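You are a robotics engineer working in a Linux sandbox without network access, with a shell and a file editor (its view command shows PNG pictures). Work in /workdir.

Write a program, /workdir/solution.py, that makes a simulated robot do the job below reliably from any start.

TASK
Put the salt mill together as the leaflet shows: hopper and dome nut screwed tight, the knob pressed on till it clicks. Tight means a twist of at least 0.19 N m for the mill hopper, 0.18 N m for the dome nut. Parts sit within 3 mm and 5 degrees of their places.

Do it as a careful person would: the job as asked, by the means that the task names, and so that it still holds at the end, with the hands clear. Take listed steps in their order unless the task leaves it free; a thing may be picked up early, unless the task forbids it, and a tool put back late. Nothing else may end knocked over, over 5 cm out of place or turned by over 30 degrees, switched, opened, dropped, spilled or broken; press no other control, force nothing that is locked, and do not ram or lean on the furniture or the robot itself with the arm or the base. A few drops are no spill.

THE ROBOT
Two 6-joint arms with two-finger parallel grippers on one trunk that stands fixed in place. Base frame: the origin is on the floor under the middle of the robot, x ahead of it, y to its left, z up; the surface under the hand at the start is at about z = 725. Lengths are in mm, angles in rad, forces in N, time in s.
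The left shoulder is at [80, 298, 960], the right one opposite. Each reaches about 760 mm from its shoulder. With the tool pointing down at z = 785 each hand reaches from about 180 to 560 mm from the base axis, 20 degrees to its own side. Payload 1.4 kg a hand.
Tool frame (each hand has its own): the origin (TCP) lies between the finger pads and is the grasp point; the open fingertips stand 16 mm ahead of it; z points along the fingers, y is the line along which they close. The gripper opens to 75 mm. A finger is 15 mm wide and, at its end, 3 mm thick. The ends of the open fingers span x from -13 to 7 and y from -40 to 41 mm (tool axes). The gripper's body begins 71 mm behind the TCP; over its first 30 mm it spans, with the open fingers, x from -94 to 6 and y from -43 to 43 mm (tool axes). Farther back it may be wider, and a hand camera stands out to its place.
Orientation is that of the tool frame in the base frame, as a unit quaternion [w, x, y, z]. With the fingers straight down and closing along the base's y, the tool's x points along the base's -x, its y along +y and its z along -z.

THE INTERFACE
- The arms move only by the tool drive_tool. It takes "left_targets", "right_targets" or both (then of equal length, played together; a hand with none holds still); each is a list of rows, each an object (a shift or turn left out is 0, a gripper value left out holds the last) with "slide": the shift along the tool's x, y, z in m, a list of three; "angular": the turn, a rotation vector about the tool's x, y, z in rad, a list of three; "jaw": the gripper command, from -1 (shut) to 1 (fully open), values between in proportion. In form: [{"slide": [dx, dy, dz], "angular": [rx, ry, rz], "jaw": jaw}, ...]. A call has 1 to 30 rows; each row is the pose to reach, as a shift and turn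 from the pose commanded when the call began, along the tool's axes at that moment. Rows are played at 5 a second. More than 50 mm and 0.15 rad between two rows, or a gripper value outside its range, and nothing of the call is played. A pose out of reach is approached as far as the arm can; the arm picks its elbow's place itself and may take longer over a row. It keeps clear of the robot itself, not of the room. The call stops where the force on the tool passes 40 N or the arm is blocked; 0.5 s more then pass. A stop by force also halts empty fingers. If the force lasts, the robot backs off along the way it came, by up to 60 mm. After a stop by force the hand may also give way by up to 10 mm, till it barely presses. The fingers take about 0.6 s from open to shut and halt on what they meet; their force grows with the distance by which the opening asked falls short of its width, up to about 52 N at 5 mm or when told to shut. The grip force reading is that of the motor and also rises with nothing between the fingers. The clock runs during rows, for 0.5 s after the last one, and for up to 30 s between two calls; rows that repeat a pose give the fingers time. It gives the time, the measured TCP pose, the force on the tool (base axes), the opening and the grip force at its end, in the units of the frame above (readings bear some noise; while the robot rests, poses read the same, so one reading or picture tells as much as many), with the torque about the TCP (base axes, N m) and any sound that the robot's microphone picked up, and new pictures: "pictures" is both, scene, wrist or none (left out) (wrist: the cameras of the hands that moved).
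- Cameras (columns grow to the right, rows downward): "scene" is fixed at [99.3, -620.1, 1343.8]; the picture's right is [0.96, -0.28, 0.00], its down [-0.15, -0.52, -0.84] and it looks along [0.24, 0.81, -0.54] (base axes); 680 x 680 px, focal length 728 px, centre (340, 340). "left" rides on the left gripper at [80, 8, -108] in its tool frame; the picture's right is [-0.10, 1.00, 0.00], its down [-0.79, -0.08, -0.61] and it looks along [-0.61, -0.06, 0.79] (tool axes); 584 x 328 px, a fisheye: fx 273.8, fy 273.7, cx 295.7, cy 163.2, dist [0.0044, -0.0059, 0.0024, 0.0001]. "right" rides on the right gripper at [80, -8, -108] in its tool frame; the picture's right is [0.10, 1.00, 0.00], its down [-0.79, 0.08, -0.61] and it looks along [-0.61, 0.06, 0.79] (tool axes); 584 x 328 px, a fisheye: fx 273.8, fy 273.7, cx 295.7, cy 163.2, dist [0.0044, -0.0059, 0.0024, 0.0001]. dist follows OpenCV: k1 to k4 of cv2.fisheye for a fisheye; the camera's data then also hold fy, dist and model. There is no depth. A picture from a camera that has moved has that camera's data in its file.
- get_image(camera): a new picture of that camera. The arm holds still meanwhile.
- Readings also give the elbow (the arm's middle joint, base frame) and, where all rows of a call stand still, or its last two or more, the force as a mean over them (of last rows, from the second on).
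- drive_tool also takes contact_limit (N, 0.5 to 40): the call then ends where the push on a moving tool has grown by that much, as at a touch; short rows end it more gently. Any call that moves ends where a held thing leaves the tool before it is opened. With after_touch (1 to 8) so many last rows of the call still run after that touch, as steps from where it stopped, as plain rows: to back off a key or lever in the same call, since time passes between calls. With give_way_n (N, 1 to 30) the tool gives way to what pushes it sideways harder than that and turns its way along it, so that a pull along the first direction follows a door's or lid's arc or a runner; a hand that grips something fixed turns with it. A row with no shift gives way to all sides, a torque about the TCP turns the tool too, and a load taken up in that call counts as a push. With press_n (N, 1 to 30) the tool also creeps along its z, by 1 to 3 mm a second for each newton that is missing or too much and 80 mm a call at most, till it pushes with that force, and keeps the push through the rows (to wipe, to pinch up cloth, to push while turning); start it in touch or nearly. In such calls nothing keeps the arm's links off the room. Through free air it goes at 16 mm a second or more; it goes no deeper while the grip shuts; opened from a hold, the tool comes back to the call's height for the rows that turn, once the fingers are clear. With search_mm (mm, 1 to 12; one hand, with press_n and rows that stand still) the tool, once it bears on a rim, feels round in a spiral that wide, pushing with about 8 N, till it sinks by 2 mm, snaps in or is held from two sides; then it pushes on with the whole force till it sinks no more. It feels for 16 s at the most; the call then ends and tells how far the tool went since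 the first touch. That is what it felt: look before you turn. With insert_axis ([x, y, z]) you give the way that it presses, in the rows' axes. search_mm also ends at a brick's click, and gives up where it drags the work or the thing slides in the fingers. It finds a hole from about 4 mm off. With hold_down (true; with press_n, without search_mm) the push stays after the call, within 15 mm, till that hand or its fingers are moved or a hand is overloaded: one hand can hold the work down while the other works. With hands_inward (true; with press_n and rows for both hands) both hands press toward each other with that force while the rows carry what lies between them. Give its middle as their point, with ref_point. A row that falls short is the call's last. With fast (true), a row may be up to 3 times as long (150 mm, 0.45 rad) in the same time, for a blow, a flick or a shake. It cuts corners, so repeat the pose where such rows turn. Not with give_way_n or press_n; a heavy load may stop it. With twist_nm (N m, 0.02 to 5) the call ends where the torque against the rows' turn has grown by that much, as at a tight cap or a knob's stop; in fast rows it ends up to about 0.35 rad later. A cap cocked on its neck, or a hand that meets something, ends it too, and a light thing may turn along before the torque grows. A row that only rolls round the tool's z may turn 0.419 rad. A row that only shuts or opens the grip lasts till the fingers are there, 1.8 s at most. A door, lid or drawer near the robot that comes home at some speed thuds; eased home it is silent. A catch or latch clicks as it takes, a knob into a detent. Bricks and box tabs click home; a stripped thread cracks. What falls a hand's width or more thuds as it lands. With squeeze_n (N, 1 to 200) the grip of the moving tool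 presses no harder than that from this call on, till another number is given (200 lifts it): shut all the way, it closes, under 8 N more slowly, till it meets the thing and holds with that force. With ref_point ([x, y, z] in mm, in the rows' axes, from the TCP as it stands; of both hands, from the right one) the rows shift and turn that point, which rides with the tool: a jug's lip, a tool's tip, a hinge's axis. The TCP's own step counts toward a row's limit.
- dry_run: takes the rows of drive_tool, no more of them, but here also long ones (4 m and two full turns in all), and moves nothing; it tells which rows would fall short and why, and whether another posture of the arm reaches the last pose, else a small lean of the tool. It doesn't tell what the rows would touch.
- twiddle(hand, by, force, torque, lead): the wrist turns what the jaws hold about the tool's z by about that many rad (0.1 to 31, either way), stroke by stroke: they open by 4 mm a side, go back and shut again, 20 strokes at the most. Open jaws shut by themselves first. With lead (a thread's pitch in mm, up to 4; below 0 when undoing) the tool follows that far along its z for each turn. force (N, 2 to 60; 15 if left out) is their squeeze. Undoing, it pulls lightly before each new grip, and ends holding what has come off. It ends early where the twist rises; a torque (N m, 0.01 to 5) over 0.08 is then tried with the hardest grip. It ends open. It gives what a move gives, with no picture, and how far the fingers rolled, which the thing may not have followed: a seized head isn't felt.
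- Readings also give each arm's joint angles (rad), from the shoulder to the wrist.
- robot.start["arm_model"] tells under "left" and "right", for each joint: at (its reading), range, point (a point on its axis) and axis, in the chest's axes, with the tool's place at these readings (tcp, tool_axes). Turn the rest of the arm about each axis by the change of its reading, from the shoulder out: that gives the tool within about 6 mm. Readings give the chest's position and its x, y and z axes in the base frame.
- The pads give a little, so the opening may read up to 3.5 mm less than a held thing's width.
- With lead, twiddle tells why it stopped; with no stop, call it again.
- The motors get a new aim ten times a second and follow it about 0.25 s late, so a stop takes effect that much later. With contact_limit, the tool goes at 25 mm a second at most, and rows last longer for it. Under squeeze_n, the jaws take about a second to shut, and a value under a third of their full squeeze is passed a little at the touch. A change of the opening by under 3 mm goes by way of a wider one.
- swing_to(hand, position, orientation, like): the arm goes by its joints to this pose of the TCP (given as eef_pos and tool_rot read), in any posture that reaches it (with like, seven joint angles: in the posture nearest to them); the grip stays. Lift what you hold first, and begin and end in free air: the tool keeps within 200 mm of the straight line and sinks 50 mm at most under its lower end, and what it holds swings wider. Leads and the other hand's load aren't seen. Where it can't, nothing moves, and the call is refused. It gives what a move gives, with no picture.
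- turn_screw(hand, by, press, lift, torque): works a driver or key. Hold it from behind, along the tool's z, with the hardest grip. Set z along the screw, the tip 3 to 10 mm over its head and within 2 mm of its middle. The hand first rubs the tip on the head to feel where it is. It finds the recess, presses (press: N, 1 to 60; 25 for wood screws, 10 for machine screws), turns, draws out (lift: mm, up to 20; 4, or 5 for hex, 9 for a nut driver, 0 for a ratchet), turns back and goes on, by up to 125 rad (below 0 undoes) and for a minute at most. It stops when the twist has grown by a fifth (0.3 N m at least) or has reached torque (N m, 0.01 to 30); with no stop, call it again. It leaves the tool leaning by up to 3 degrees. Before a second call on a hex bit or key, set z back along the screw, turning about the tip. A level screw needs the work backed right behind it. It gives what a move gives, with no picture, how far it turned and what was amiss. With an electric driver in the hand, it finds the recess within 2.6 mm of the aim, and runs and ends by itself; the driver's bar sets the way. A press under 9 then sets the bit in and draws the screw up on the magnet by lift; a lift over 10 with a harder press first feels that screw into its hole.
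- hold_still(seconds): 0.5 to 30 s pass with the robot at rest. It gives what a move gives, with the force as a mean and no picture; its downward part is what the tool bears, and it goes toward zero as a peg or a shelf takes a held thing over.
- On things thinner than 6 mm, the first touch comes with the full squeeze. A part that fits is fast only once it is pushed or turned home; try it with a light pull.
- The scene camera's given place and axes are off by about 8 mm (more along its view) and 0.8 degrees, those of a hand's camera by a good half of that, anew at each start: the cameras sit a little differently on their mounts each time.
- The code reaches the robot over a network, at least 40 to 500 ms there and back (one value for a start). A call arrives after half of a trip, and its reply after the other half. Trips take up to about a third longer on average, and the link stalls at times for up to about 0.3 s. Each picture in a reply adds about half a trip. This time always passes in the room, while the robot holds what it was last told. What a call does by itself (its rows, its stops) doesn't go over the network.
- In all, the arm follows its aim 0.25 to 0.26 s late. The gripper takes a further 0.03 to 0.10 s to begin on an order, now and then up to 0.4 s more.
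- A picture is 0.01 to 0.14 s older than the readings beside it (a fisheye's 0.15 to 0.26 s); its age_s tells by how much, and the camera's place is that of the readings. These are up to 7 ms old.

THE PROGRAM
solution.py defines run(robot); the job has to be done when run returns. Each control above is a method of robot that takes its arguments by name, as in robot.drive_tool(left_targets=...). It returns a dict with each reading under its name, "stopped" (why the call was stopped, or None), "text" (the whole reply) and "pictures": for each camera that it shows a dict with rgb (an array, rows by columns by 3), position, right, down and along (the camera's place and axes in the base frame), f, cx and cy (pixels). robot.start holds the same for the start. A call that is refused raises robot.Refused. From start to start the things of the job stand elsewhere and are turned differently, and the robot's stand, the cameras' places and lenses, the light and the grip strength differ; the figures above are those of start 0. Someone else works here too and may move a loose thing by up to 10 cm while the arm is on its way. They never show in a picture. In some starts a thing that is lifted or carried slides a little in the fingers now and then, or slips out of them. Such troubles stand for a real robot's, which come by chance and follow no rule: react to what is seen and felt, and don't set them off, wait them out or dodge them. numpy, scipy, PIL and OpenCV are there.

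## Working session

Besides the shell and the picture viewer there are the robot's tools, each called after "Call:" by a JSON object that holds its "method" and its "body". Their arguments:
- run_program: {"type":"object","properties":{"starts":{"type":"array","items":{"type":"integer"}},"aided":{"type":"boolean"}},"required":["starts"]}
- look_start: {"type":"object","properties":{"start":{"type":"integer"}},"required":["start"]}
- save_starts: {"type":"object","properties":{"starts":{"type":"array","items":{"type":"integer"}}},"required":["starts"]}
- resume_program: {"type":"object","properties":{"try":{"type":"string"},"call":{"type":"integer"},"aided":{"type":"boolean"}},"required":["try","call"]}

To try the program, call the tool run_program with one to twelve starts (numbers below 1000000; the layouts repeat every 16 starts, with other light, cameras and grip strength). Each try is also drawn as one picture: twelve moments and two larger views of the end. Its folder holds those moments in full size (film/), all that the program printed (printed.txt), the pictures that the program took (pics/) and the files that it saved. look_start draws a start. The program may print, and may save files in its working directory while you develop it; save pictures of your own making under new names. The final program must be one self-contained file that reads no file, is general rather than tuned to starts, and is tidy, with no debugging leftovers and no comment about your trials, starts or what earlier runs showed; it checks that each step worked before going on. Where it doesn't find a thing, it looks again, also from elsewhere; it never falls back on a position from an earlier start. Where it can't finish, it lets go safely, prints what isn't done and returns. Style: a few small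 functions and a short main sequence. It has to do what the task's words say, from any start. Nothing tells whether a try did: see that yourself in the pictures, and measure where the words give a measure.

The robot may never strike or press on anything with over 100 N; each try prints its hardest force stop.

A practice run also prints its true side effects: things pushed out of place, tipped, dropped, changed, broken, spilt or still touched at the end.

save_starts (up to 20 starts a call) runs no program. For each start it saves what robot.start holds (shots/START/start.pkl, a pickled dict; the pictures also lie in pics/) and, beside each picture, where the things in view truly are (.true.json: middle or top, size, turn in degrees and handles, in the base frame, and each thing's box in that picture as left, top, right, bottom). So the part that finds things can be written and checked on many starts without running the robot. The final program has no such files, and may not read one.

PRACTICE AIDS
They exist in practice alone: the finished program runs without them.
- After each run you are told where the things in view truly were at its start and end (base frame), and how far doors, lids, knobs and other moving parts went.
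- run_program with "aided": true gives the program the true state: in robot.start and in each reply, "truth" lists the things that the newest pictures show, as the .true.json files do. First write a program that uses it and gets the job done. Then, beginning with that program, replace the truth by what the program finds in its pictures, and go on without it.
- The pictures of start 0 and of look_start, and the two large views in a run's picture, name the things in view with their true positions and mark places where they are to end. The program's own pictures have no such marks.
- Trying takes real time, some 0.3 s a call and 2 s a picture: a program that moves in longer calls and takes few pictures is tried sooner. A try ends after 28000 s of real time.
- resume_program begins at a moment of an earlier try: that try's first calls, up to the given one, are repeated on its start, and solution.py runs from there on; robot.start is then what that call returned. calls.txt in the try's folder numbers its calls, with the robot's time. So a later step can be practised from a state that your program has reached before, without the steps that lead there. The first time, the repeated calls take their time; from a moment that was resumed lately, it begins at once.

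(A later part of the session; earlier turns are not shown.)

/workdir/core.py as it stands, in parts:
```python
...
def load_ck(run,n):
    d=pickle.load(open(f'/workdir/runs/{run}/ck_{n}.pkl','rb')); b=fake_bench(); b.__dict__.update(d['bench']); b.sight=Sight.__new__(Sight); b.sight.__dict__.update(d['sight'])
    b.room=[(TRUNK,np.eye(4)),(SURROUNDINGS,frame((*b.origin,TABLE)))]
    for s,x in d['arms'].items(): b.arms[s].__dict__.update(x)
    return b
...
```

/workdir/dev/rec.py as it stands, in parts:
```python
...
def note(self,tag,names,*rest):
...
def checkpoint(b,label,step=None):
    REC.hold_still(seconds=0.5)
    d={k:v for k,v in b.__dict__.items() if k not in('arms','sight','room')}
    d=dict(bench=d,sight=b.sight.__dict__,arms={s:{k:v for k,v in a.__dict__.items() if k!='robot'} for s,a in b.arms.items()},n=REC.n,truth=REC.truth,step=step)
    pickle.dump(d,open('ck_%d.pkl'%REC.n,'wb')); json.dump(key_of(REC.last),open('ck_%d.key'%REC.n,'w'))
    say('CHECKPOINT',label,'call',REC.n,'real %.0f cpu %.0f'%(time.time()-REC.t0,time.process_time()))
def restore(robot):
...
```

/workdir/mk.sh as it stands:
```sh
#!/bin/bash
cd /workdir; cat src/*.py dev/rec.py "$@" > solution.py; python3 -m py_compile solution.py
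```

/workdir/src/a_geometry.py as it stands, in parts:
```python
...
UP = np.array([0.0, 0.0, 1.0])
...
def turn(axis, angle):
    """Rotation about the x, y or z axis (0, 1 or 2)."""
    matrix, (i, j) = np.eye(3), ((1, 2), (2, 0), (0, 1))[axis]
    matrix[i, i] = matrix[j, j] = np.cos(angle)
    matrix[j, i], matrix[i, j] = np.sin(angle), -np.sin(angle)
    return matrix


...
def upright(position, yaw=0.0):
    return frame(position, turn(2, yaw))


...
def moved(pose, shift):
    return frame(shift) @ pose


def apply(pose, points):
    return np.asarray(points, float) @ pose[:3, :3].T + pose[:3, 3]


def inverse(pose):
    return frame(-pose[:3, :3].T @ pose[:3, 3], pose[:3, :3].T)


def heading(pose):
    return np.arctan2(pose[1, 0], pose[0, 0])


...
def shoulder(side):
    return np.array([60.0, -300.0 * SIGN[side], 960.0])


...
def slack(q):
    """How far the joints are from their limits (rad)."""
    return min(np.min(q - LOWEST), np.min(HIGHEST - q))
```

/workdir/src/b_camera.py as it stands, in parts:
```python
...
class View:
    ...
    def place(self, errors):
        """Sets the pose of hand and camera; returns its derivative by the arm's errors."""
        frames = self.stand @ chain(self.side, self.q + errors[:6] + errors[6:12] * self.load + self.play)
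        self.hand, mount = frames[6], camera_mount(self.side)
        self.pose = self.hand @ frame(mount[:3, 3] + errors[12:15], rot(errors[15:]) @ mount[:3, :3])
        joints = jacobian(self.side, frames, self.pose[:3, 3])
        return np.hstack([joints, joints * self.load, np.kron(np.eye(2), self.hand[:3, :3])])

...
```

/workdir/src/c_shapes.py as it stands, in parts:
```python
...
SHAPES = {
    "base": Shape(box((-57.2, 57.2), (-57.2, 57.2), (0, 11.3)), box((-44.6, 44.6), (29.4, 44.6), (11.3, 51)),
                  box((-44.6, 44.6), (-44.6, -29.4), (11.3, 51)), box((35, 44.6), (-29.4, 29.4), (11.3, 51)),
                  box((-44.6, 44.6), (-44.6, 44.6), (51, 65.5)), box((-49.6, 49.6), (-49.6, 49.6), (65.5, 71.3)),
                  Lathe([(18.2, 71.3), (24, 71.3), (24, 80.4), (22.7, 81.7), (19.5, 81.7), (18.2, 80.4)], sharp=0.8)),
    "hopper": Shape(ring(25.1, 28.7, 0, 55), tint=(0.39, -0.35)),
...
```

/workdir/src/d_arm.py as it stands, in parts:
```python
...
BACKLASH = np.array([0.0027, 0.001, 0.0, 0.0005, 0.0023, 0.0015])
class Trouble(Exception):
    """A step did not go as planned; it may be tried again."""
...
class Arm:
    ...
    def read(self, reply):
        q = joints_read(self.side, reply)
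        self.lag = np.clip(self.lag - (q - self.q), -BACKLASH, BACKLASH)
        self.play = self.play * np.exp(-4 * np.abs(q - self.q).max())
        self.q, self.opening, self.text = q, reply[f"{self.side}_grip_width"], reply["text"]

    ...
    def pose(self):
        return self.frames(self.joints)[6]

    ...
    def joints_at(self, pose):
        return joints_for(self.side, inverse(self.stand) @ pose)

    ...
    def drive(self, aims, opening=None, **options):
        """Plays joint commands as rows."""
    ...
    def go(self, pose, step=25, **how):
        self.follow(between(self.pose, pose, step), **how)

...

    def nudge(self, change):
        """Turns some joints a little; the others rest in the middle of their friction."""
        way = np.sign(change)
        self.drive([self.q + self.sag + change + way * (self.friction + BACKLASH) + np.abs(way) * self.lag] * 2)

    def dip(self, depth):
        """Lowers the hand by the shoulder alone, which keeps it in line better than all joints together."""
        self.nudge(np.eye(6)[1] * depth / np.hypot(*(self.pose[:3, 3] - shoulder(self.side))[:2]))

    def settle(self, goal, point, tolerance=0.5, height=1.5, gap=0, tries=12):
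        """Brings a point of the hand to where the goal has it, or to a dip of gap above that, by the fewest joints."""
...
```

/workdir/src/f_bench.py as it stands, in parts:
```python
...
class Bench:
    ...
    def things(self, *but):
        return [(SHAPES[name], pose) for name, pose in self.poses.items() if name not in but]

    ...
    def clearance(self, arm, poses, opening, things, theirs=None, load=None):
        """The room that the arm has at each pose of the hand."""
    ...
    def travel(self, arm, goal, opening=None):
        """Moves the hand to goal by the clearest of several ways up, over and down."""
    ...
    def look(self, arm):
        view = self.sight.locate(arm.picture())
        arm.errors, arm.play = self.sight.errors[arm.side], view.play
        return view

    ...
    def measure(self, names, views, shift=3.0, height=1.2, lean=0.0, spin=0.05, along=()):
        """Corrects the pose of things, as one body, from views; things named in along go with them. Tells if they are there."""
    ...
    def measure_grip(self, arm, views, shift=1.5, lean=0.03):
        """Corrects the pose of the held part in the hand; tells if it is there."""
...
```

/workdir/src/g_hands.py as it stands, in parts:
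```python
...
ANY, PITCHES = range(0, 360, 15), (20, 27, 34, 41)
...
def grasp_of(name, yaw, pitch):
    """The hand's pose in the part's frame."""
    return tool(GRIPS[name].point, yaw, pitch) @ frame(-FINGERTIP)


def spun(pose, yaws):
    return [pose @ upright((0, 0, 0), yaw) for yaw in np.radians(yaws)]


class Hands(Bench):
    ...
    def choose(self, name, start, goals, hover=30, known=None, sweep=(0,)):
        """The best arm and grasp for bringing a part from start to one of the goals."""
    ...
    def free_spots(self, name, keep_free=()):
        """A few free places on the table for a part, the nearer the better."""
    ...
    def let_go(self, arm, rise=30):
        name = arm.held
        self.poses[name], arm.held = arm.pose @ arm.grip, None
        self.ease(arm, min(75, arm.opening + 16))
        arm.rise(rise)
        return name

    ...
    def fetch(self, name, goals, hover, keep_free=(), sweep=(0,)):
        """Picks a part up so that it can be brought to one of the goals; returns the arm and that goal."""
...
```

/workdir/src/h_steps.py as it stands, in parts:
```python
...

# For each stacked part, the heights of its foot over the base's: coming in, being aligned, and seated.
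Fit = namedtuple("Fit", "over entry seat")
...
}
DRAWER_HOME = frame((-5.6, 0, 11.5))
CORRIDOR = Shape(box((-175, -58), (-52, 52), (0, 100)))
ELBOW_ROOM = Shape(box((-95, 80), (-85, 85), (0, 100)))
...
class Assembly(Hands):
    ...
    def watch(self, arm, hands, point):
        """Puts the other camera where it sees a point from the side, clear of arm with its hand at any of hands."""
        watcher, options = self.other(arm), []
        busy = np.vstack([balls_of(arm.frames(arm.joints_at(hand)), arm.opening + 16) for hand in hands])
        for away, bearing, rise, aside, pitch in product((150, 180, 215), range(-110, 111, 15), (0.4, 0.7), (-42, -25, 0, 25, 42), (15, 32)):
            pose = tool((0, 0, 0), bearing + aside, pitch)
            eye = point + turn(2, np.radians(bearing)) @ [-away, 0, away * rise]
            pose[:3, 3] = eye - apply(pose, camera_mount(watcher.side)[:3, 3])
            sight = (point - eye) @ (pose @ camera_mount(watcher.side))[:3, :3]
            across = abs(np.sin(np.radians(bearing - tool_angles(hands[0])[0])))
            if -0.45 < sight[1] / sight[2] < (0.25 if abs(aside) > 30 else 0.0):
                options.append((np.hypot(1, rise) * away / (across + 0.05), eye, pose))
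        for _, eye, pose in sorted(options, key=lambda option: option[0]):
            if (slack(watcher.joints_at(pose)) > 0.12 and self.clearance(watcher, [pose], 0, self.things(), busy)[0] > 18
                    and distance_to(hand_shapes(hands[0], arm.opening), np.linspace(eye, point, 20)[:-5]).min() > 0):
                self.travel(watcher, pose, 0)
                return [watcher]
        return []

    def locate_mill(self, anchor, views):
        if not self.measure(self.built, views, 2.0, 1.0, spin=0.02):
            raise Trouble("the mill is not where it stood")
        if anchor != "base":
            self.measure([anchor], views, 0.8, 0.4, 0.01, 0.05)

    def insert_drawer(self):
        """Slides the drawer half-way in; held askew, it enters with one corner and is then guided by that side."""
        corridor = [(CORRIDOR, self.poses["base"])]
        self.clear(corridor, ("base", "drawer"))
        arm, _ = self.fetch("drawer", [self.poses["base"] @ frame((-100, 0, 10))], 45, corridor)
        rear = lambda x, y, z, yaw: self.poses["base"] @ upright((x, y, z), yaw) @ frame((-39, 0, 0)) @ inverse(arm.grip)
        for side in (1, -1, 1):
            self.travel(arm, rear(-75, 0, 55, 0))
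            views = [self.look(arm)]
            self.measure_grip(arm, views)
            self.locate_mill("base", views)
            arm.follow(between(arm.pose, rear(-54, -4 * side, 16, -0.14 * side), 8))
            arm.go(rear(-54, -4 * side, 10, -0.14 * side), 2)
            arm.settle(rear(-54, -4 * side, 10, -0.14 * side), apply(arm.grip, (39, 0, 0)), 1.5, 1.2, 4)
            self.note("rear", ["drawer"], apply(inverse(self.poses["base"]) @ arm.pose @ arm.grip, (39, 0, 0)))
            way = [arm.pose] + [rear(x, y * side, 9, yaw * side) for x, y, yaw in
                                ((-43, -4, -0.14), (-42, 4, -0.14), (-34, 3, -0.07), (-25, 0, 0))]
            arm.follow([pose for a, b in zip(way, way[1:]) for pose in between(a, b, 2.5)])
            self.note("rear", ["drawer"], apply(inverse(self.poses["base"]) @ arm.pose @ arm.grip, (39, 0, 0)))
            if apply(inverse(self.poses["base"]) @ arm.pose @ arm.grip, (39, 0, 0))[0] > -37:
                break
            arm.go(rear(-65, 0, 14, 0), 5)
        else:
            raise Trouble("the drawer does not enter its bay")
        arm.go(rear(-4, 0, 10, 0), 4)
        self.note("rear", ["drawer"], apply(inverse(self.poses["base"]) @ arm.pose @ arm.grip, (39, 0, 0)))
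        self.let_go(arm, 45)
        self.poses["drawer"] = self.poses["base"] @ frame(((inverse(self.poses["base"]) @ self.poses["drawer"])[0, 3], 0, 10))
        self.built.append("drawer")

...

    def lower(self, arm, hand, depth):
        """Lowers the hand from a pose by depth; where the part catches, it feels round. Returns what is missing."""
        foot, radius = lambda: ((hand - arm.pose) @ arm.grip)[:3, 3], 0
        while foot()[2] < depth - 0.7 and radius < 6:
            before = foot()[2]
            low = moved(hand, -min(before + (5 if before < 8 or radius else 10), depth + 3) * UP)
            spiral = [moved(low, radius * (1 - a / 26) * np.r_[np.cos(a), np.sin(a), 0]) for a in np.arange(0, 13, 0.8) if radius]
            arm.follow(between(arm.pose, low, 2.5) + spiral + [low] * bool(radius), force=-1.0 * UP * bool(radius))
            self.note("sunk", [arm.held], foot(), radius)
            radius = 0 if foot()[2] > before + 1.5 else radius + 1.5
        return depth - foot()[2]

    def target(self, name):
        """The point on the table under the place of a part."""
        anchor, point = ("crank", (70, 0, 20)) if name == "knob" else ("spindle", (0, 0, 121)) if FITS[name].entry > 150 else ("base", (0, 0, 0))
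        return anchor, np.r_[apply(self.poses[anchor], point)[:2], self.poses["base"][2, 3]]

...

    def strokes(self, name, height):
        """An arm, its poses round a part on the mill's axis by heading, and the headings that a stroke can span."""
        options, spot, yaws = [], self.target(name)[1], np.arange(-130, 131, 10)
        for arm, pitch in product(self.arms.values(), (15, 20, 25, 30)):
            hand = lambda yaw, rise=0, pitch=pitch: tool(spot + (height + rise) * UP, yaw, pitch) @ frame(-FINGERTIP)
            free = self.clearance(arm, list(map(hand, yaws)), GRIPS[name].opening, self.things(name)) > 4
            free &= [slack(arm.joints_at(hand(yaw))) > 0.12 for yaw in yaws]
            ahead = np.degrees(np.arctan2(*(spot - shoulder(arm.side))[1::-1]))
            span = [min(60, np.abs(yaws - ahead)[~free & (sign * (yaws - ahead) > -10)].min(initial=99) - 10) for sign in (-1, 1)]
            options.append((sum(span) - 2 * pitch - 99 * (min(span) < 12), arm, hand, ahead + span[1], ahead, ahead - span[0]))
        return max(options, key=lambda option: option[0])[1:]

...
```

```bash
cd /workdir; cat runs/016_start*/trace.txt | tr -s ' ' | cut -c1-220
```

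```text
[9 18s] left go [-2. 2. 1.8] n 3 settled [0.5 0.1 3. ] dipped [ -1.8 1.5 -11. ] cross 0.4 dq [-0.2 32.7 -0.1 -0.4 0.3 -0.1] sag [ 1. 1. -2. -1. 0. 0.] fr [ 5. 23. 15. 14. 10. 11.]
[17 30s] left go [0.8 0.5 4.7] n 5 settled [ 0.5 -0.4 1.9] dipped [-0.6 0.4 -8.4] cross 0.4 dq [ 2.2 23. 0.2 -0.1 1.4 0.1] sag [ 1. -3. -4. 1. -1. -0.] fr [ 5. 26. 17. 15. 10. 13.]
[21 37s] left go [-0.4 -1.5 6.2] n 1 settled [ 0.5 -0.1 2.2] dipped [-0.9 0.6 -9.5] cross 0.2 dq [ 2.1 26.4 -0.3 0.1 -0.2 1.6] sag [ 1. -4. -4. -0. -2. -1.] fr [ 5. 27. 17. 14. 9. 12.]
[25 44s] left go [-1. 0.2 5.3] n 1 settled [ 0.8 -0.7 4. ] dipped [-0.5 0.4 -5.2] cross 0.3 dq [ 0.3 19.3 -0.1 -0.2 0.8 -0.2] sag [ 1. -5. -3. 0. -1. -1.] fr [ 5. 26. 16. 13. 8. 11.]
[30 52s] left go [0.6 0.7 5.9] n 2 settled [-0.1 -0.3 3.3] dipped [-1.1 0.5 -7.3] cross 0.4 dq [ 1.1 25.2 -0.5 0.7 -0.5 0.3] sag [ 1. -4. -3. 0. 1. 0.] fr [ 6. 24. 16. 15. 7. 10.]
[35 60s] left go [-0.3 -0.2 7.4] n 2 settled [0.1 0.1 3.3] dipped [-0.8 0.9 -9.5] cross 0.3 dq [-0.5 28.7 -0.1 -0.1 0.2 -1.3] sag [ 1. -4. -3. -1. 1. 2.] fr [ 6. 24. 16. 17. 8. 12.]
[42 71s] left go [ 1.7 -0.9 6.4] n 4 settled [0. 0.2 3.2] dipped [-0.3 0.5 -5. ] cross 0.4 dq [ 1.8 17.7 0.4 -1.5 1.8 -1.7] sag [ 1. -3. -5. -1. 1. 2.] fr [ 6. 26. 18. 19. 8. 11.]
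[46 78s] left go [ 1.1 -1.3 3.5] n 1 settled [-0.1 0.1 3. ] dipped [ -2.3 1.9 -14.5] cross 0.6 dq [ 0.4 41.8 -5.1 7.1 0.1 2.1] sag [ 1. -2. -5. -0. 2. 3.] fr [ 6. 26. 19. 18. 9. 12.]
[51 87s] left go [ 1.3 -1.2 9.7] n 2 settled [ 0.4 -0.2 3.3] dipped [-0.6 0.5 -9.5] cross 0.1 dq [-0.3 30.4 -0.2 0.1 0.2 1.5] sag [ 0. -4. -1. -3. 1. 2.] fr [ 6. 23. 17. 16. 10. 13.]
[59 105s] right go [-0.2 -1. 0.2] n 4 settled [0.5 0.3 2.7] dipped [-0.8 -0.7 -8.5] cross 0.2 dq [-0.1 20.5 3.3 -3.1 0.6 -1.3] sag [ 1. -5. 4. -1. 0. 2.] fr [ 4. 23. 11. 12. 10. 12.]
[69 120s] right go [-0.3 0.6 5.7] n 7 settled [0.3 0.2 3.7] dipped [-2.2 -1.7 -4.8] cross 1.0 dq [-0. 12.6 7.5 -1.5 -0.7 0.9] sag [ 1. -4. 8. 3. 1. 1.] fr [ 4. 24. 13. 13. 9. 11.]
[76 131s] right go [-2.3 -2. 3.5] n 4 settled [0.3 0.2 2.8] dipped [-3.6 -3. -4.2] cross 1.7 dq [-0.5 5.6 17.5 0.2 -0.3 -0.3] sag [ 1. -4. 3. 4. 1. -0.] fr [ 4. 25. 18. 12. 10. 11.]
[83 142s] right go [-2.7 -3.2 2.7] n 4 settled [0.8 0.7 3.8] dipped [-1.1 -0.9 -6.1] cross 0.1 dq [-1.1 18.3 4.8 -1.8 -0.2 -2.2] sag [ 1. -3. 2. 1. 1. 1.] fr [ 4. 24. 15. 14. 9. 12.]
[91 153s] right go [-1.3 -0.5 6.3] n 5 settled [0.4 0.3 3.6] dipped [-1.6 -1.4 -9.7] cross 0.2 dq [ 0.2 27.5 3.2 -1.8 0.2 0.7] sag [ 1. -5. 2. -0. 1. 0.] fr [ 4. 26. 14. 12. 10. 13.]
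[98 165s] right go [-3.8 -0.4 -2.7] n 4 settled [-0.1 -0.2 2.2] dipped [-1.3 -1.2 -5.4] cross 0.7 dq [-0.7 14.1 4.9 -1.9 -0.1 -0.8] sag [ 1. -2. 0. 3. 1. 1.] fr [ 4. 23. 15. 11. 9. 12.]
[107 178s] right go [-2.3 -1.1 3.2] n 6 settled [0.5 0.3 3.2] dipped [ 0.1 -0. -10.6] cross 0.5 dq [ 0.2 29.9 0.4 -3.4 0.1 0.5] sag [ 1. -4. -3. 4. 0. -0.] fr [ 4. 28. 17. 13. 9. 12.]
[122 200s] right go [-2.2 0.3 7.7] n 12 settled [1.2 0.9 3.3] dipped [-0.2 -0.2 -8.1] cross 1.0 dq [ 0.1 24.6 1.7 -0.3 0.1 -0.1] sag [ 1. -3. -5. 4. -0. 2.] fr [ 4. 30. 19. 15. 11. 13.]
[126 207s] right go [-2.1 0.1 1.3] n 1 settled [0.3 0.3 2.3] dipped [ -2.7 -0.5 -13.8] cross 0.2 dq [ 3. 36.6 1.4 -2.6 -0.4 1.3] sag [ 1. -2. -6. 5. -1. -0.] fr [ 4. 29. 18. 15. 11. 12.]
[126 207s] END real 251 cpu 6
[11 20s] left go [-1.8 0.9 4. ] n 5 settled [ 0.5 -0.6 3.4] dipped [-0.6 0.3 -5.6] cross 0.3 dq [ 0.2 20.7 -0.3 0.4 -0.5 -0.6] sag [ 0. -4. 1. 1. 0. -1.] fr [ 4. 25. 13. 13. 10. 10.]
[16 28s] left go [-0.9 1. 1.9] n 2 settled [ 0.4 -0.5 3.7] dipped [-0.4 0.2 -6. ] cross 0.2 dq [ 0.3 20.9 0.3 -0. -0.6 0.1] sag [ 0. -3. -1. 1. 1. -1.] fr [ 4. 26. 15. 13. 11. 10.]
[22 37s] left go [-0.7 1.2 9.1] n 3 settled [-0.1 0.1 2.7] dipped [-1.4 1.2 -8.7] cross 0.5 dq [ 0.1 24.9 0.5 0.5 1.8 0.7] sag [ 0. -3. -2. -1. -0. 0.] fr [ 4. 26. 14. 16. 13. 10.]
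[27 45s] left go [0.7 0.3 5.6] n 2 settled [ 0.3 -0.2 2.8] dipped [-1.5 0.9 -7.3] cross 0.2 dq [ 0.4 22.8 0.3 0.7 -0.8 0.2] sag [ 0. -4. -2. -1. -0. 1.] fr [ 4. 26. 15. 16. 13. 10.]
[33 54s] left go [-0.4 -0.2 4.9] n 3 settled [ 0.1 -0.1 2.1] dipped [-0.9 0.7 -8.8] cross 0.1 dq [-0.1 24.8 0.3 -1.7 1.6 -0.1] sag [ 0. -2. -5. 1. -1. 1.] fr [ 4. 25. 15. 16. 12. 9.]
[38 62s] left go [ 0.1 -0.4 6.4] n 2 settled [0.5 0. 1.9] dipped [ -1.1 1.1 -10. ] cross 0.3 dq [ 1.6 28.7 -2. 0.8 2.1 0.6] sag [ 1. -4. -6. 0. -1. 0.] fr [ 4. 25. 16. 17. 13. 10.]
[42 69s] left go [ 2.2 -1.5 6.2] n 1 settled [-0.2 -0.2 2.9] dipped [-2. 0.8 -3.6] cross 1.0 dq [ 0.6 9.4 7.2 -1.7 0.5 -0.4] sag [ 1. -3. -5. -0. -1. 0.] fr [ 4. 25. 15. 17. 13. 10.]
[47 76s] left go [ 1.4 -0.2 7.1] n 2 settled [ 0.5 -0.4 3.6] dipped [-1.2 0.8 -6.9] cross 0.1 dq [ 1.3 22.7 0. -0.2 -0.2 0.5] sag [ 1. -1. -8. 2. -1. -0.] fr [ 4. 25. 13. 15. 12. 10.]
[56 90s] left go [ 0.9 -1.1 7.1] n 6 settled [ 0.2 -0. 2.9] dipped [-1.1 0.9 -6.4] cross 0.3 dq [-0.3 21.3 -0.3 -1. -0.1 1.2] sag [ 1. -3. -7. -2. -2. 1.] fr [ 4. 25. 12. 16. 12. 9.]
[69 114s] right go [-0.8 1. 6. ] n 9 settled [0.7 0.6 3.7] dipped [-0.3 -0.3 -2.4] cross 0.1 dq [-0.2 13.4 1.6 0.3 0.5 -0.4] sag [-1. -3. -1. 1. -1. 1.] fr [ 5. 21. 14. 15. 11. 12.]
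[74 121s] right go [ 0.1 -1.2 6.4] n 2 settled [0.4 0.1 3. ] dipped [ -1.6 -1.2 -11. ] cross 0.1 dq [-0.7 30. 0.5 0.7 0.8 0.2] sag [-1. -1. -3. 2. -1. 2.] fr [ 4. 23. 16. 15. 11. 12.]
[81 131s] right go [ 0.2 -1. 4.1] n 4 settled [0.2 0.2 2.6] dipped [-1.2 -1. -6.4] cross 0.3 dq [ 1.6 19.5 -0.3 1.4 -0.2 0.3] sag [-0. -5. -2. 0. 0. 1.] fr [ 5. 24. 17. 15. 11. 10.]
[87 141s] right go [-2.1 -0. 4.3] n 3 settled [0.1 0.2 2.5] dipped [-0.6 -0.4 -5.8] cross 0.1 dq [-1.5 18.7 1.7 -1.6 -2. -0.8] sag [-0. -6. -1. -0. -0. -0.] fr [ 5. 24. 16. 14. 10. 11.]
[99 158s] right go [-0.2 -0.3 6.9] n 9 settled [0.6 0.4 2.9] dipped [-0.6 -0.5 -4.3] cross 0.1 dq [-0.8 17.5 1. -0.6 -1. 0.3] sag [-0. -5. -1. -1. 0. 0.] fr [ 5. 24. 16. 16. 11. 12.]
[103 164s] right go [0.3 0.9 6.4] n 1 settled [0.5 0.4 4.2] dipped [-0.8 -0.6 -3.6] cross 0.2 dq [-0.8 16.4 0.8 -0.3 -0.2 0.2] sag [-0. -5. -2. -1. -0. 1.] fr [ 5. 24. 16. 15. 12. 11.]
[112 177s] right go [0.2 0.2 5.4] n 6 settled [ 0. -0. 2.2] dipped [-2. -1.5 -6.4] cross 0.6 dq [-0.3 15.9 4.8 -0.8 -0.8 -0.1] sag [-0. -5. -3. -2. -1. -1.] fr [ 5. 24. 14. 16. 11. 12.]
[116 184s] right go [-0.7 1.7 6. ] n 1 settled [0.4 0.3 2.4] dipped [-0.5 -0.5 -8.2] cross 0.2 dq [ 0.4 22.2 0.7 -1. 0.4 -0.2] sag [-0. -5. -2. -1. -1. 0.] fr [ 5. 23. 14. 16. 11. 11.]
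[121 192s] right go [-0.5 0.9 8.8] n 2 settled [-0.1 0.1 2.3] dipped [-0.9 -0.6 -5.6] cross 0.3 dq [-0.3 18. 0.5 0.4 -1.2 -1.6] sag [-0. -5. -3. -2. -1. -2.] fr [ 5. 23. 15. 16. 11. 9.]
[121 192s] END real 236 cpu 6
```

```bash
cd /workdir; python3 - <<'E'
s=open('src/d_arm.py').read()
s=s.replace('''    def nudge(self, change):
        """Turns some joints a little; the others rest in the middle of their friction."""
        way = np.sign(change)
        self.drive([self.q + self.sag + change + way * (self.friction + BACKLASH) + np.abs(way) * self.lag] * 2)
''','''    def nudge(self, change, brace=0):
        """Turns some joints a little; the others rest in the middle of their friction."""
        way = np.sign(change)
        self.drive([self.q + self.sag + brace + change + way * (self.friction + BACKLASH) + np.abs(way) * self.lag] * 2)
''')
s=s.replace('''self.nudge(np.eye(6)[1] * depth / np.hypot(*(self.pose[:3, 3] - shoulder(self.side))[:2]))''','''self.nudge(np.eye(6)[1] * depth / np.hypot(*(self.pose[:3, 3] - shoulder(self.side))[:2]), -0.003 * np.eye(6)[2])''')
open('src/d_arm.py','w').write(s)

s=open('src/h_steps.py').read()
i=s.index('# For each stacked part'); j=s.index('DRAWER_HOME =')
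s=s[:i]+'''# For each stacked part, heights of its foot over the base's: where it can catch on the way down, and where it sits.
Fit = namedtuple("Fit", "ledges seat")
FITS = {
    "burr ring": Fit((82,), 72),
    "spindle": Fit((82, 72), 62),
    "hopper": Fit((82,), 78),
    "lid": Fit((183, 171, 149, 127), 122),
    "collar": Fit((183, 171), 148),
    "crank": Fit((183, 171), 157),
    "dome nut": Fit((183,), 172),
    "knob": Fit((177,), 167),
}
SEARCH = [np.zeros(3)] + [radius * turn(2, radius + np.radians(angle))[0] for radius in (1.0, 1.9) for angle in (0, 180, 60, 240, 120, 300)]
'''+s[j:]
s=s.replace("product((150, 180, 215), range(-110, 111, 15), (0.4, 0.7), (-42, -25, 0, 25, 42), (15, 32))","product((185, 215, 250, 290), range(-110, 111, 15), (0.2, 0.45), (-42, -28, 28, 42), (15, 32, 50))")
s=s.replace("busy)[0] > 18","busy)[0] > 15")
i=s.index('    def locate_mill'); j=s.index('    def insert_drawer')
s=s[:i]+'''    def locate_mill(self, views):
        if not self.measure(self.built, views, 2.0, 1.0, spin=0.02):
            raise Trouble("the mill is not where it stood")

'''+s[j:]
s=s.replace('self.locate_mill("base", views)','self.locate_mill(views)')
i=s.index('    def lower'); j=s.index('    def strokes')
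s=s[:i]+'''    def place(self, name, height):
        """Where a part's foot is in line with its place, at a height over the base's foot."""
        anchor = self.poses["base"] if "spindle" not in self.built or name == "hopper" else self.poses["spindle"]
        start = apply(self.poses["crank"], (70, 0, 0)) if name == "knob" else anchor[:3, 3]
        return start + anchor[:3, 2] * (self.poses["base"][2, 3] + height - start[2])

    def height_of(self, pose):
        return pose[2, 3] - self.poses["base"][2, 3]

    def sight_in(self, arm, eyes):
        """Measures the mill, its spindle and the held part in new pictures."""
        views = [self.look(eye) for eye in eyes]
        if "spindle" in self.built:
            self.poses["spindle"] = moved(self.poses["base"], FITS["spindle"].seat * UP)
        self.locate_mill(views)
        if "hopper" in self.built:
            self.measure(["spindle"], views, 0.4, 0.3, 0.012 if "lid" in self.built else 0.004, along=self.built[6:])
        if not self.measure_grip(arm, views):
            raise Trouble(f"the {arm.held} is not seen in the hand")

    def offer(self, name, yaws=ANY, sweep=(0,)):
        """Fetches a part and holds it over its place; returns the arm, the hand's pose by height, and the arms that look on."""
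        ledges, seat = FITS[name]
        over = 18 + max(self.height_of(self.poses[part]) + SHAPES[part].high[2] for part in self.built)
        arm, goal = self.fetch(name, spun(upright(self.place(name, seat), heading(self.poses["base"])), yaws), over - seat,
                               [(ELBOW_ROOM, self.poses["base"])], sweep)
        hand = lambda height, yaw=0: upright(self.place(name, height), heading(goal) + yaw) @ inverse(arm.grip)
        self.travel(arm, hand(over))
        return arm, hand, [arm] + self.watch(arm, [hand(over), hand(ledges[0]), hand(seat)], self.place(name, ledges[0] - 10))

    def pass_ledge(self, arm, hand, ledge, eyes):
        """Lines the held part up over a ledge and dips it past; where it catches, it tries again a little aside."""
        if self.height_of(arm.pose @ arm.grip) > ledge + 9:
            arm.go(hand(ledge + 7), 6)
        self.sight_in(arm, eyes)
        for count, offset in enumerate(SEARCH):
            arm.settle(moved(hand(ledge), offset), arm.grip[:3, 3], gap=3)
            if count % 3 == 0:
                self.sight_in(arm, eyes)
                arm.settle(moved(hand(ledge), offset), arm.grip[:3, 3], gap=3)
            self.note("over", [arm.held], ledge, offset, ((arm.pose - hand(ledge)) @ arm.grip)[:3, 3])
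            for depth in (9, 6):
                arm.dip(depth)
                self.note("dipped", [arm.held, "spindle"], ((arm.pose - hand(ledge)) @ arm.grip)[:3, 3])
                if self.height_of(arm.pose @ arm.grip) < ledge - 2:
                    return
            arm.dip(-3)
        raise Trouble(f"the {arm.held} catches on its way down")

    def lower(self, arm, seat):
        """Lowers the held part straight down to its seat; returns by how much it stays short."""
        hand, short = arm.pose, lambda: self.height_of(arm.pose @ arm.grip) - seat
        depth = short()
        for _ in range(4):
            before = short()
            arm.go(moved(hand, (max(before - 14, -3) - depth) * UP), 3)
            self.note("lowered", [arm.held], short(), (arm.pose - hand)[:2, 3])
            if short() < 0.5 or short() > before - 1:
                break
        return short()

    def leave(self, arm, eyes):
        """Lets go of a part on the mill and tells at what height it is seen."""
        name = self.let_go(arm, 25)
        self.poses[name] = upright(self.place(name, FITS[name].seat), heading(self.poses[name]))
        self.built.append(name)
        views = [self.look(eye) for eye in eyes]
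        self.measure(self.built[:-1], views, 2.0, 1.0, spin=0.02, along=[name])
        self.measure([name], views, 0.6, 3, 0.02)
        return self.height_of(self.poses[name])

    def stack(self, name):
        arm, hand, eyes = self.offer(name)
        for ledge in FITS[name].ledges:
            self.pass_ledge(arm, hand, ledge, eyes)
        self.lower(arm, FITS[name].seat)
        self.note("height", [name], self.leave(arm, eyes))

'''+s[j:]
s=s.replace("self.target(name)[1], np.arange","self.place(name, 0), np.arange")
open('src/h_steps.py','w').write(s)
E
cat > dev/x5.py <<'E'
def main(robot):
    b,k=restore(robot)
    b.poses['spindle']=moved(b.poses['base'],62*UP); b.poses['burr ring']=moved(b.poses['base'],72*UP)
    b.stack('lid'); checkpoint(b,'lid',9)
    b.stack('collar'); checkpoint(b,'collar',10)
    arm,hand,eyes=b.offer('crank',[-90,-60,-120],(-35,35))
    b.pass_ledge(arm,hand,183,eyes)
    checkpoint(b,'crank on tip',10)
E
./mk.sh dev/x5.py; cat > t.py <<'E'
from core import *
b=load_ck('014_start3',390); print(b.built)
b.poses['lid']=moved(b.poses['base'],122*UP); b.built.append('lid')
print(b.choose('collar',b.poses['collar'],spun(upright(b.place('collar',148)),ANY),53))
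for s in b.free_spots('collar'): print(s[:3,3], b.choose('collar',b.poses['collar'],spun(s,range(0,360,30))).cost)
for side,arm in b.arms.items():
  for pitch in (20,27,34,41,50):
    o=[]
    for yaw in range(-90,91,15):
        h=b.poses['collar']@grasp_of('collar',yaw,pitch); o.append('%4.0f/%.1f'%(b.clearance(arm,[h,moved(h,30*UP)],53,b.things('collar')).min(),slack(arm.joints_at(h))))
    print(side,pitch,*o)
E
python3 t.py
```

```text
['base', 'drawer', 'burr ring', 'spindle', 'hopper']
Choice(cost=np.float64(1.2920241491397135), arm=<core.Arm object at 0x7fe0c95f4690>, grasp=array([[-0.8 , -0.26,  0.54, -7.44],
       [-0.21,  0.97,  0.14, -1.99],
       [-0.56,  0.  , -0.83, 16.6 ],
       [ 0.  ,  0.  ,  0.  ,  1.  ]]), goal=array([[  0.97,  -0.26,   0.  , 467.11],
       [  0.26,   0.97,   0.  ,  11.74],
       [  0.  ,   0.  ,   1.  , 872.73],
       [  0.  ,   0.  ,   0.  ,   1.  ]]))
[ 510.02 -163.76  725.  ] 1.2837050385060778
[ 486.02 -115.76  725.  ] 1.2950322957177005
[ 426.02 -139.76  725.  ] 1.2963870542761335
[ 522.02 -223.76  725.  ] 1.2884226784190345
[ 366.02 -139.76  725.  ] 1.3000597567109775
left 20  -17/-0.2  -10/-0.2   13/-0.2   15/-0.2   10/-0.2   10/-0.2    6/-0.2   -6/-0.2  -17/-0.2  -11/-0.2  -10/-0.2  -20/-0.2  -15/-0.5
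left 27  -26/-0.2  -19/-0.2    3/-0.2   22/-0.2   20/-0.2   21/-0.2   14/-0.2    2/-0.2  -16/-0.2   -9/-0.2  -13/-0.2  -16/-0.3  -16/-0.5
left 34  -20/-0.2  -21/-0.2  -11/-0.2   10/-0.2    9/-0.2   13/-0.2   19/-0.2   13/-0.2  -10/-0.2   -6/-0.2  -12/-0.2  -13/-0.3  -18/-0.6
left 41  -17/-0.2  -22/-0.2  -15/-0.2    1/-0.2    1/-0.2    1/-0.2    1/-0.2   -1/-0.2   -5/-0.2   -2/-0.2  -10/-0.2  -12/-0.4  -16/-0.6
left 50  -25/-0.2  -25/-0.2    2/0.0    2/0.1  -25/-0.2  -25/-0.2  -25/-0.2  -24/-0.2  -24/-0.2  -22/-0.2  -22/-0.3  -19/-0.5  -17/-0.7
right 20  -12/0.2  -17/0.4   -9/0.7   -1/0.9    2/1.0   -2/1.0   -5/1.0   -5/1.0   -4/1.0   -0/1.0   -4/0.9  -13/0.8  -20/0.6
right 27   -4/0.1  -12/0.4    4/0.7    6/1.0   -1/1.1    5/1.1    8/1.1    6/1.1    1/1.1   -4/1.1    2/1.0   -5/0.8  -16/0.5
right 34    3/0.0   -4/0.3   16/0.7    9/0.9   21/1.0   31/1.1   32/1.0   28/1.0   24/1.1   -5/1.1  -16/1.0  -16/0.8  -16/0.5
right 41   -0/-0.0    4/0.3   16/0.6   19/0.8   24/0.9   24/0.9   18/0.9   11/0.9   11/0.9   -9/1.0  -32/0.9  -35/0.8  -35/0.4
right 50  -26/-0.3   -8/0.2    2/0.6    2/0.7    2/0.8    2/0.8   -5/0.7   -4/0.7  -14/0.8  -14/0.9  -37/0.7  -40/0.6  -40/0.3
```

Call:
{"method": "resume_program", "body": {"try": "014_start3", "call": 390, "aided": true}}

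```text
start 3: the program ran to its end; ended at 1277 s after 236 calls; force stops 0; side effects: mill crank is still touched; picture: runs/017_start3/film.png
truly, at the start (base frame, mm): mill drawer middle [377.0, 130.0, 746.0], turned -90.0 degrees; burr ring middle [521.0, 164.0, 735.0], turned -93.0 degrees; mill spindle middle [442.0, 223.0, 791.0], turned -79.0 degrees; hopper lid middle [363.0, -94.0, 737.0], turned -114.0 degrees; thrust collar middle [537.0, -201.0, 729.0], turned -24.0 degrees; mill crank middle [426.0, -209.0, 735.0], turned 19.0 degrees; mill hopper middle [354.0, 215.0, 752.0], turned 5.0 degrees; dome nut middle [304.0, 60.0, 735.0], turned -65.0 degrees; crank knob middle [326.0, -189.0, 742.0], turned -23.0 degrees; ale bottle middle [415.0, 440.0, 828.0], turned -82.0 degrees; handle end cap middle [330.0, 395.0, 734.0], turned -90.0 degrees; ale bottle middle [415.0, 340.0, 828.0], turned -104.0 degrees; ale bottle middle [520.0, 440.0, 828.0], turned -70.0 degrees; ale bottle middle [520.0, 340.0, 828.0], turned -95.0 degrees; caddy base middle [465.0, 615.0, 736.0], turned -90.0 degrees; salt mill base middle [500.0, 5.0, 766.0], turned -90.0 degrees
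truly, at the end (base frame, mm): mill drawer middle [455.0, 23.0, 758.0], turned -86.0 degrees; mill spindle middle [473.0, 24.0, 848.0], turned -101.0 degrees; hopper lid middle [474.0, 24.0, 858.0], turned -83.0 degrees; thrust collar middle [472.0, 24.0, 880.0], turned -7.0 degrees; mill crank middle [487.0, -5.0, 908.0], turned -63.0 degrees; mill hopper middle [473.0, 23.0, 825.0], turned -128.0 degrees; dome nut middle [304.0, 60.0, 735.0], turned -65.0 degrees; crank knob middle [326.0, -189.0, 742.0], turned -23.0 degrees; salt mill base middle [473.0, 23.0, 766.0], turned -86.0 degrees; leaflet middle [676.0, -2.0, 830.0], turned -92.0 degrees; spindle rest middle [440.0, 224.0, 733.0], turned -79.0 degrees; ale bottle middle [415.0, 340.0, 828.0], turned -104.0 degrees; ale bottle middle [520.0, 340.0, 828.0], turned -95.0 degrees; serving bowl middle [735.0, -165.0, 1105.0], turned 90.0 degrees; potato middle [849.0, 44.0, 1072.0], turned 113.0 degrees; ale bottle middle [415.0, 440.0, 828.0], turned -82.0 degrees
[478 1027s] CHECKPOINT lid call 478 real 306 cpu 23
[580 1178s] CHECKPOINT collar call 580 real 665 cpu 35
[626 1277s] CHECKPOINT crank on tip call 626 real 862 cpu 46
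[626 1277s] END real 862 cpu 46
```

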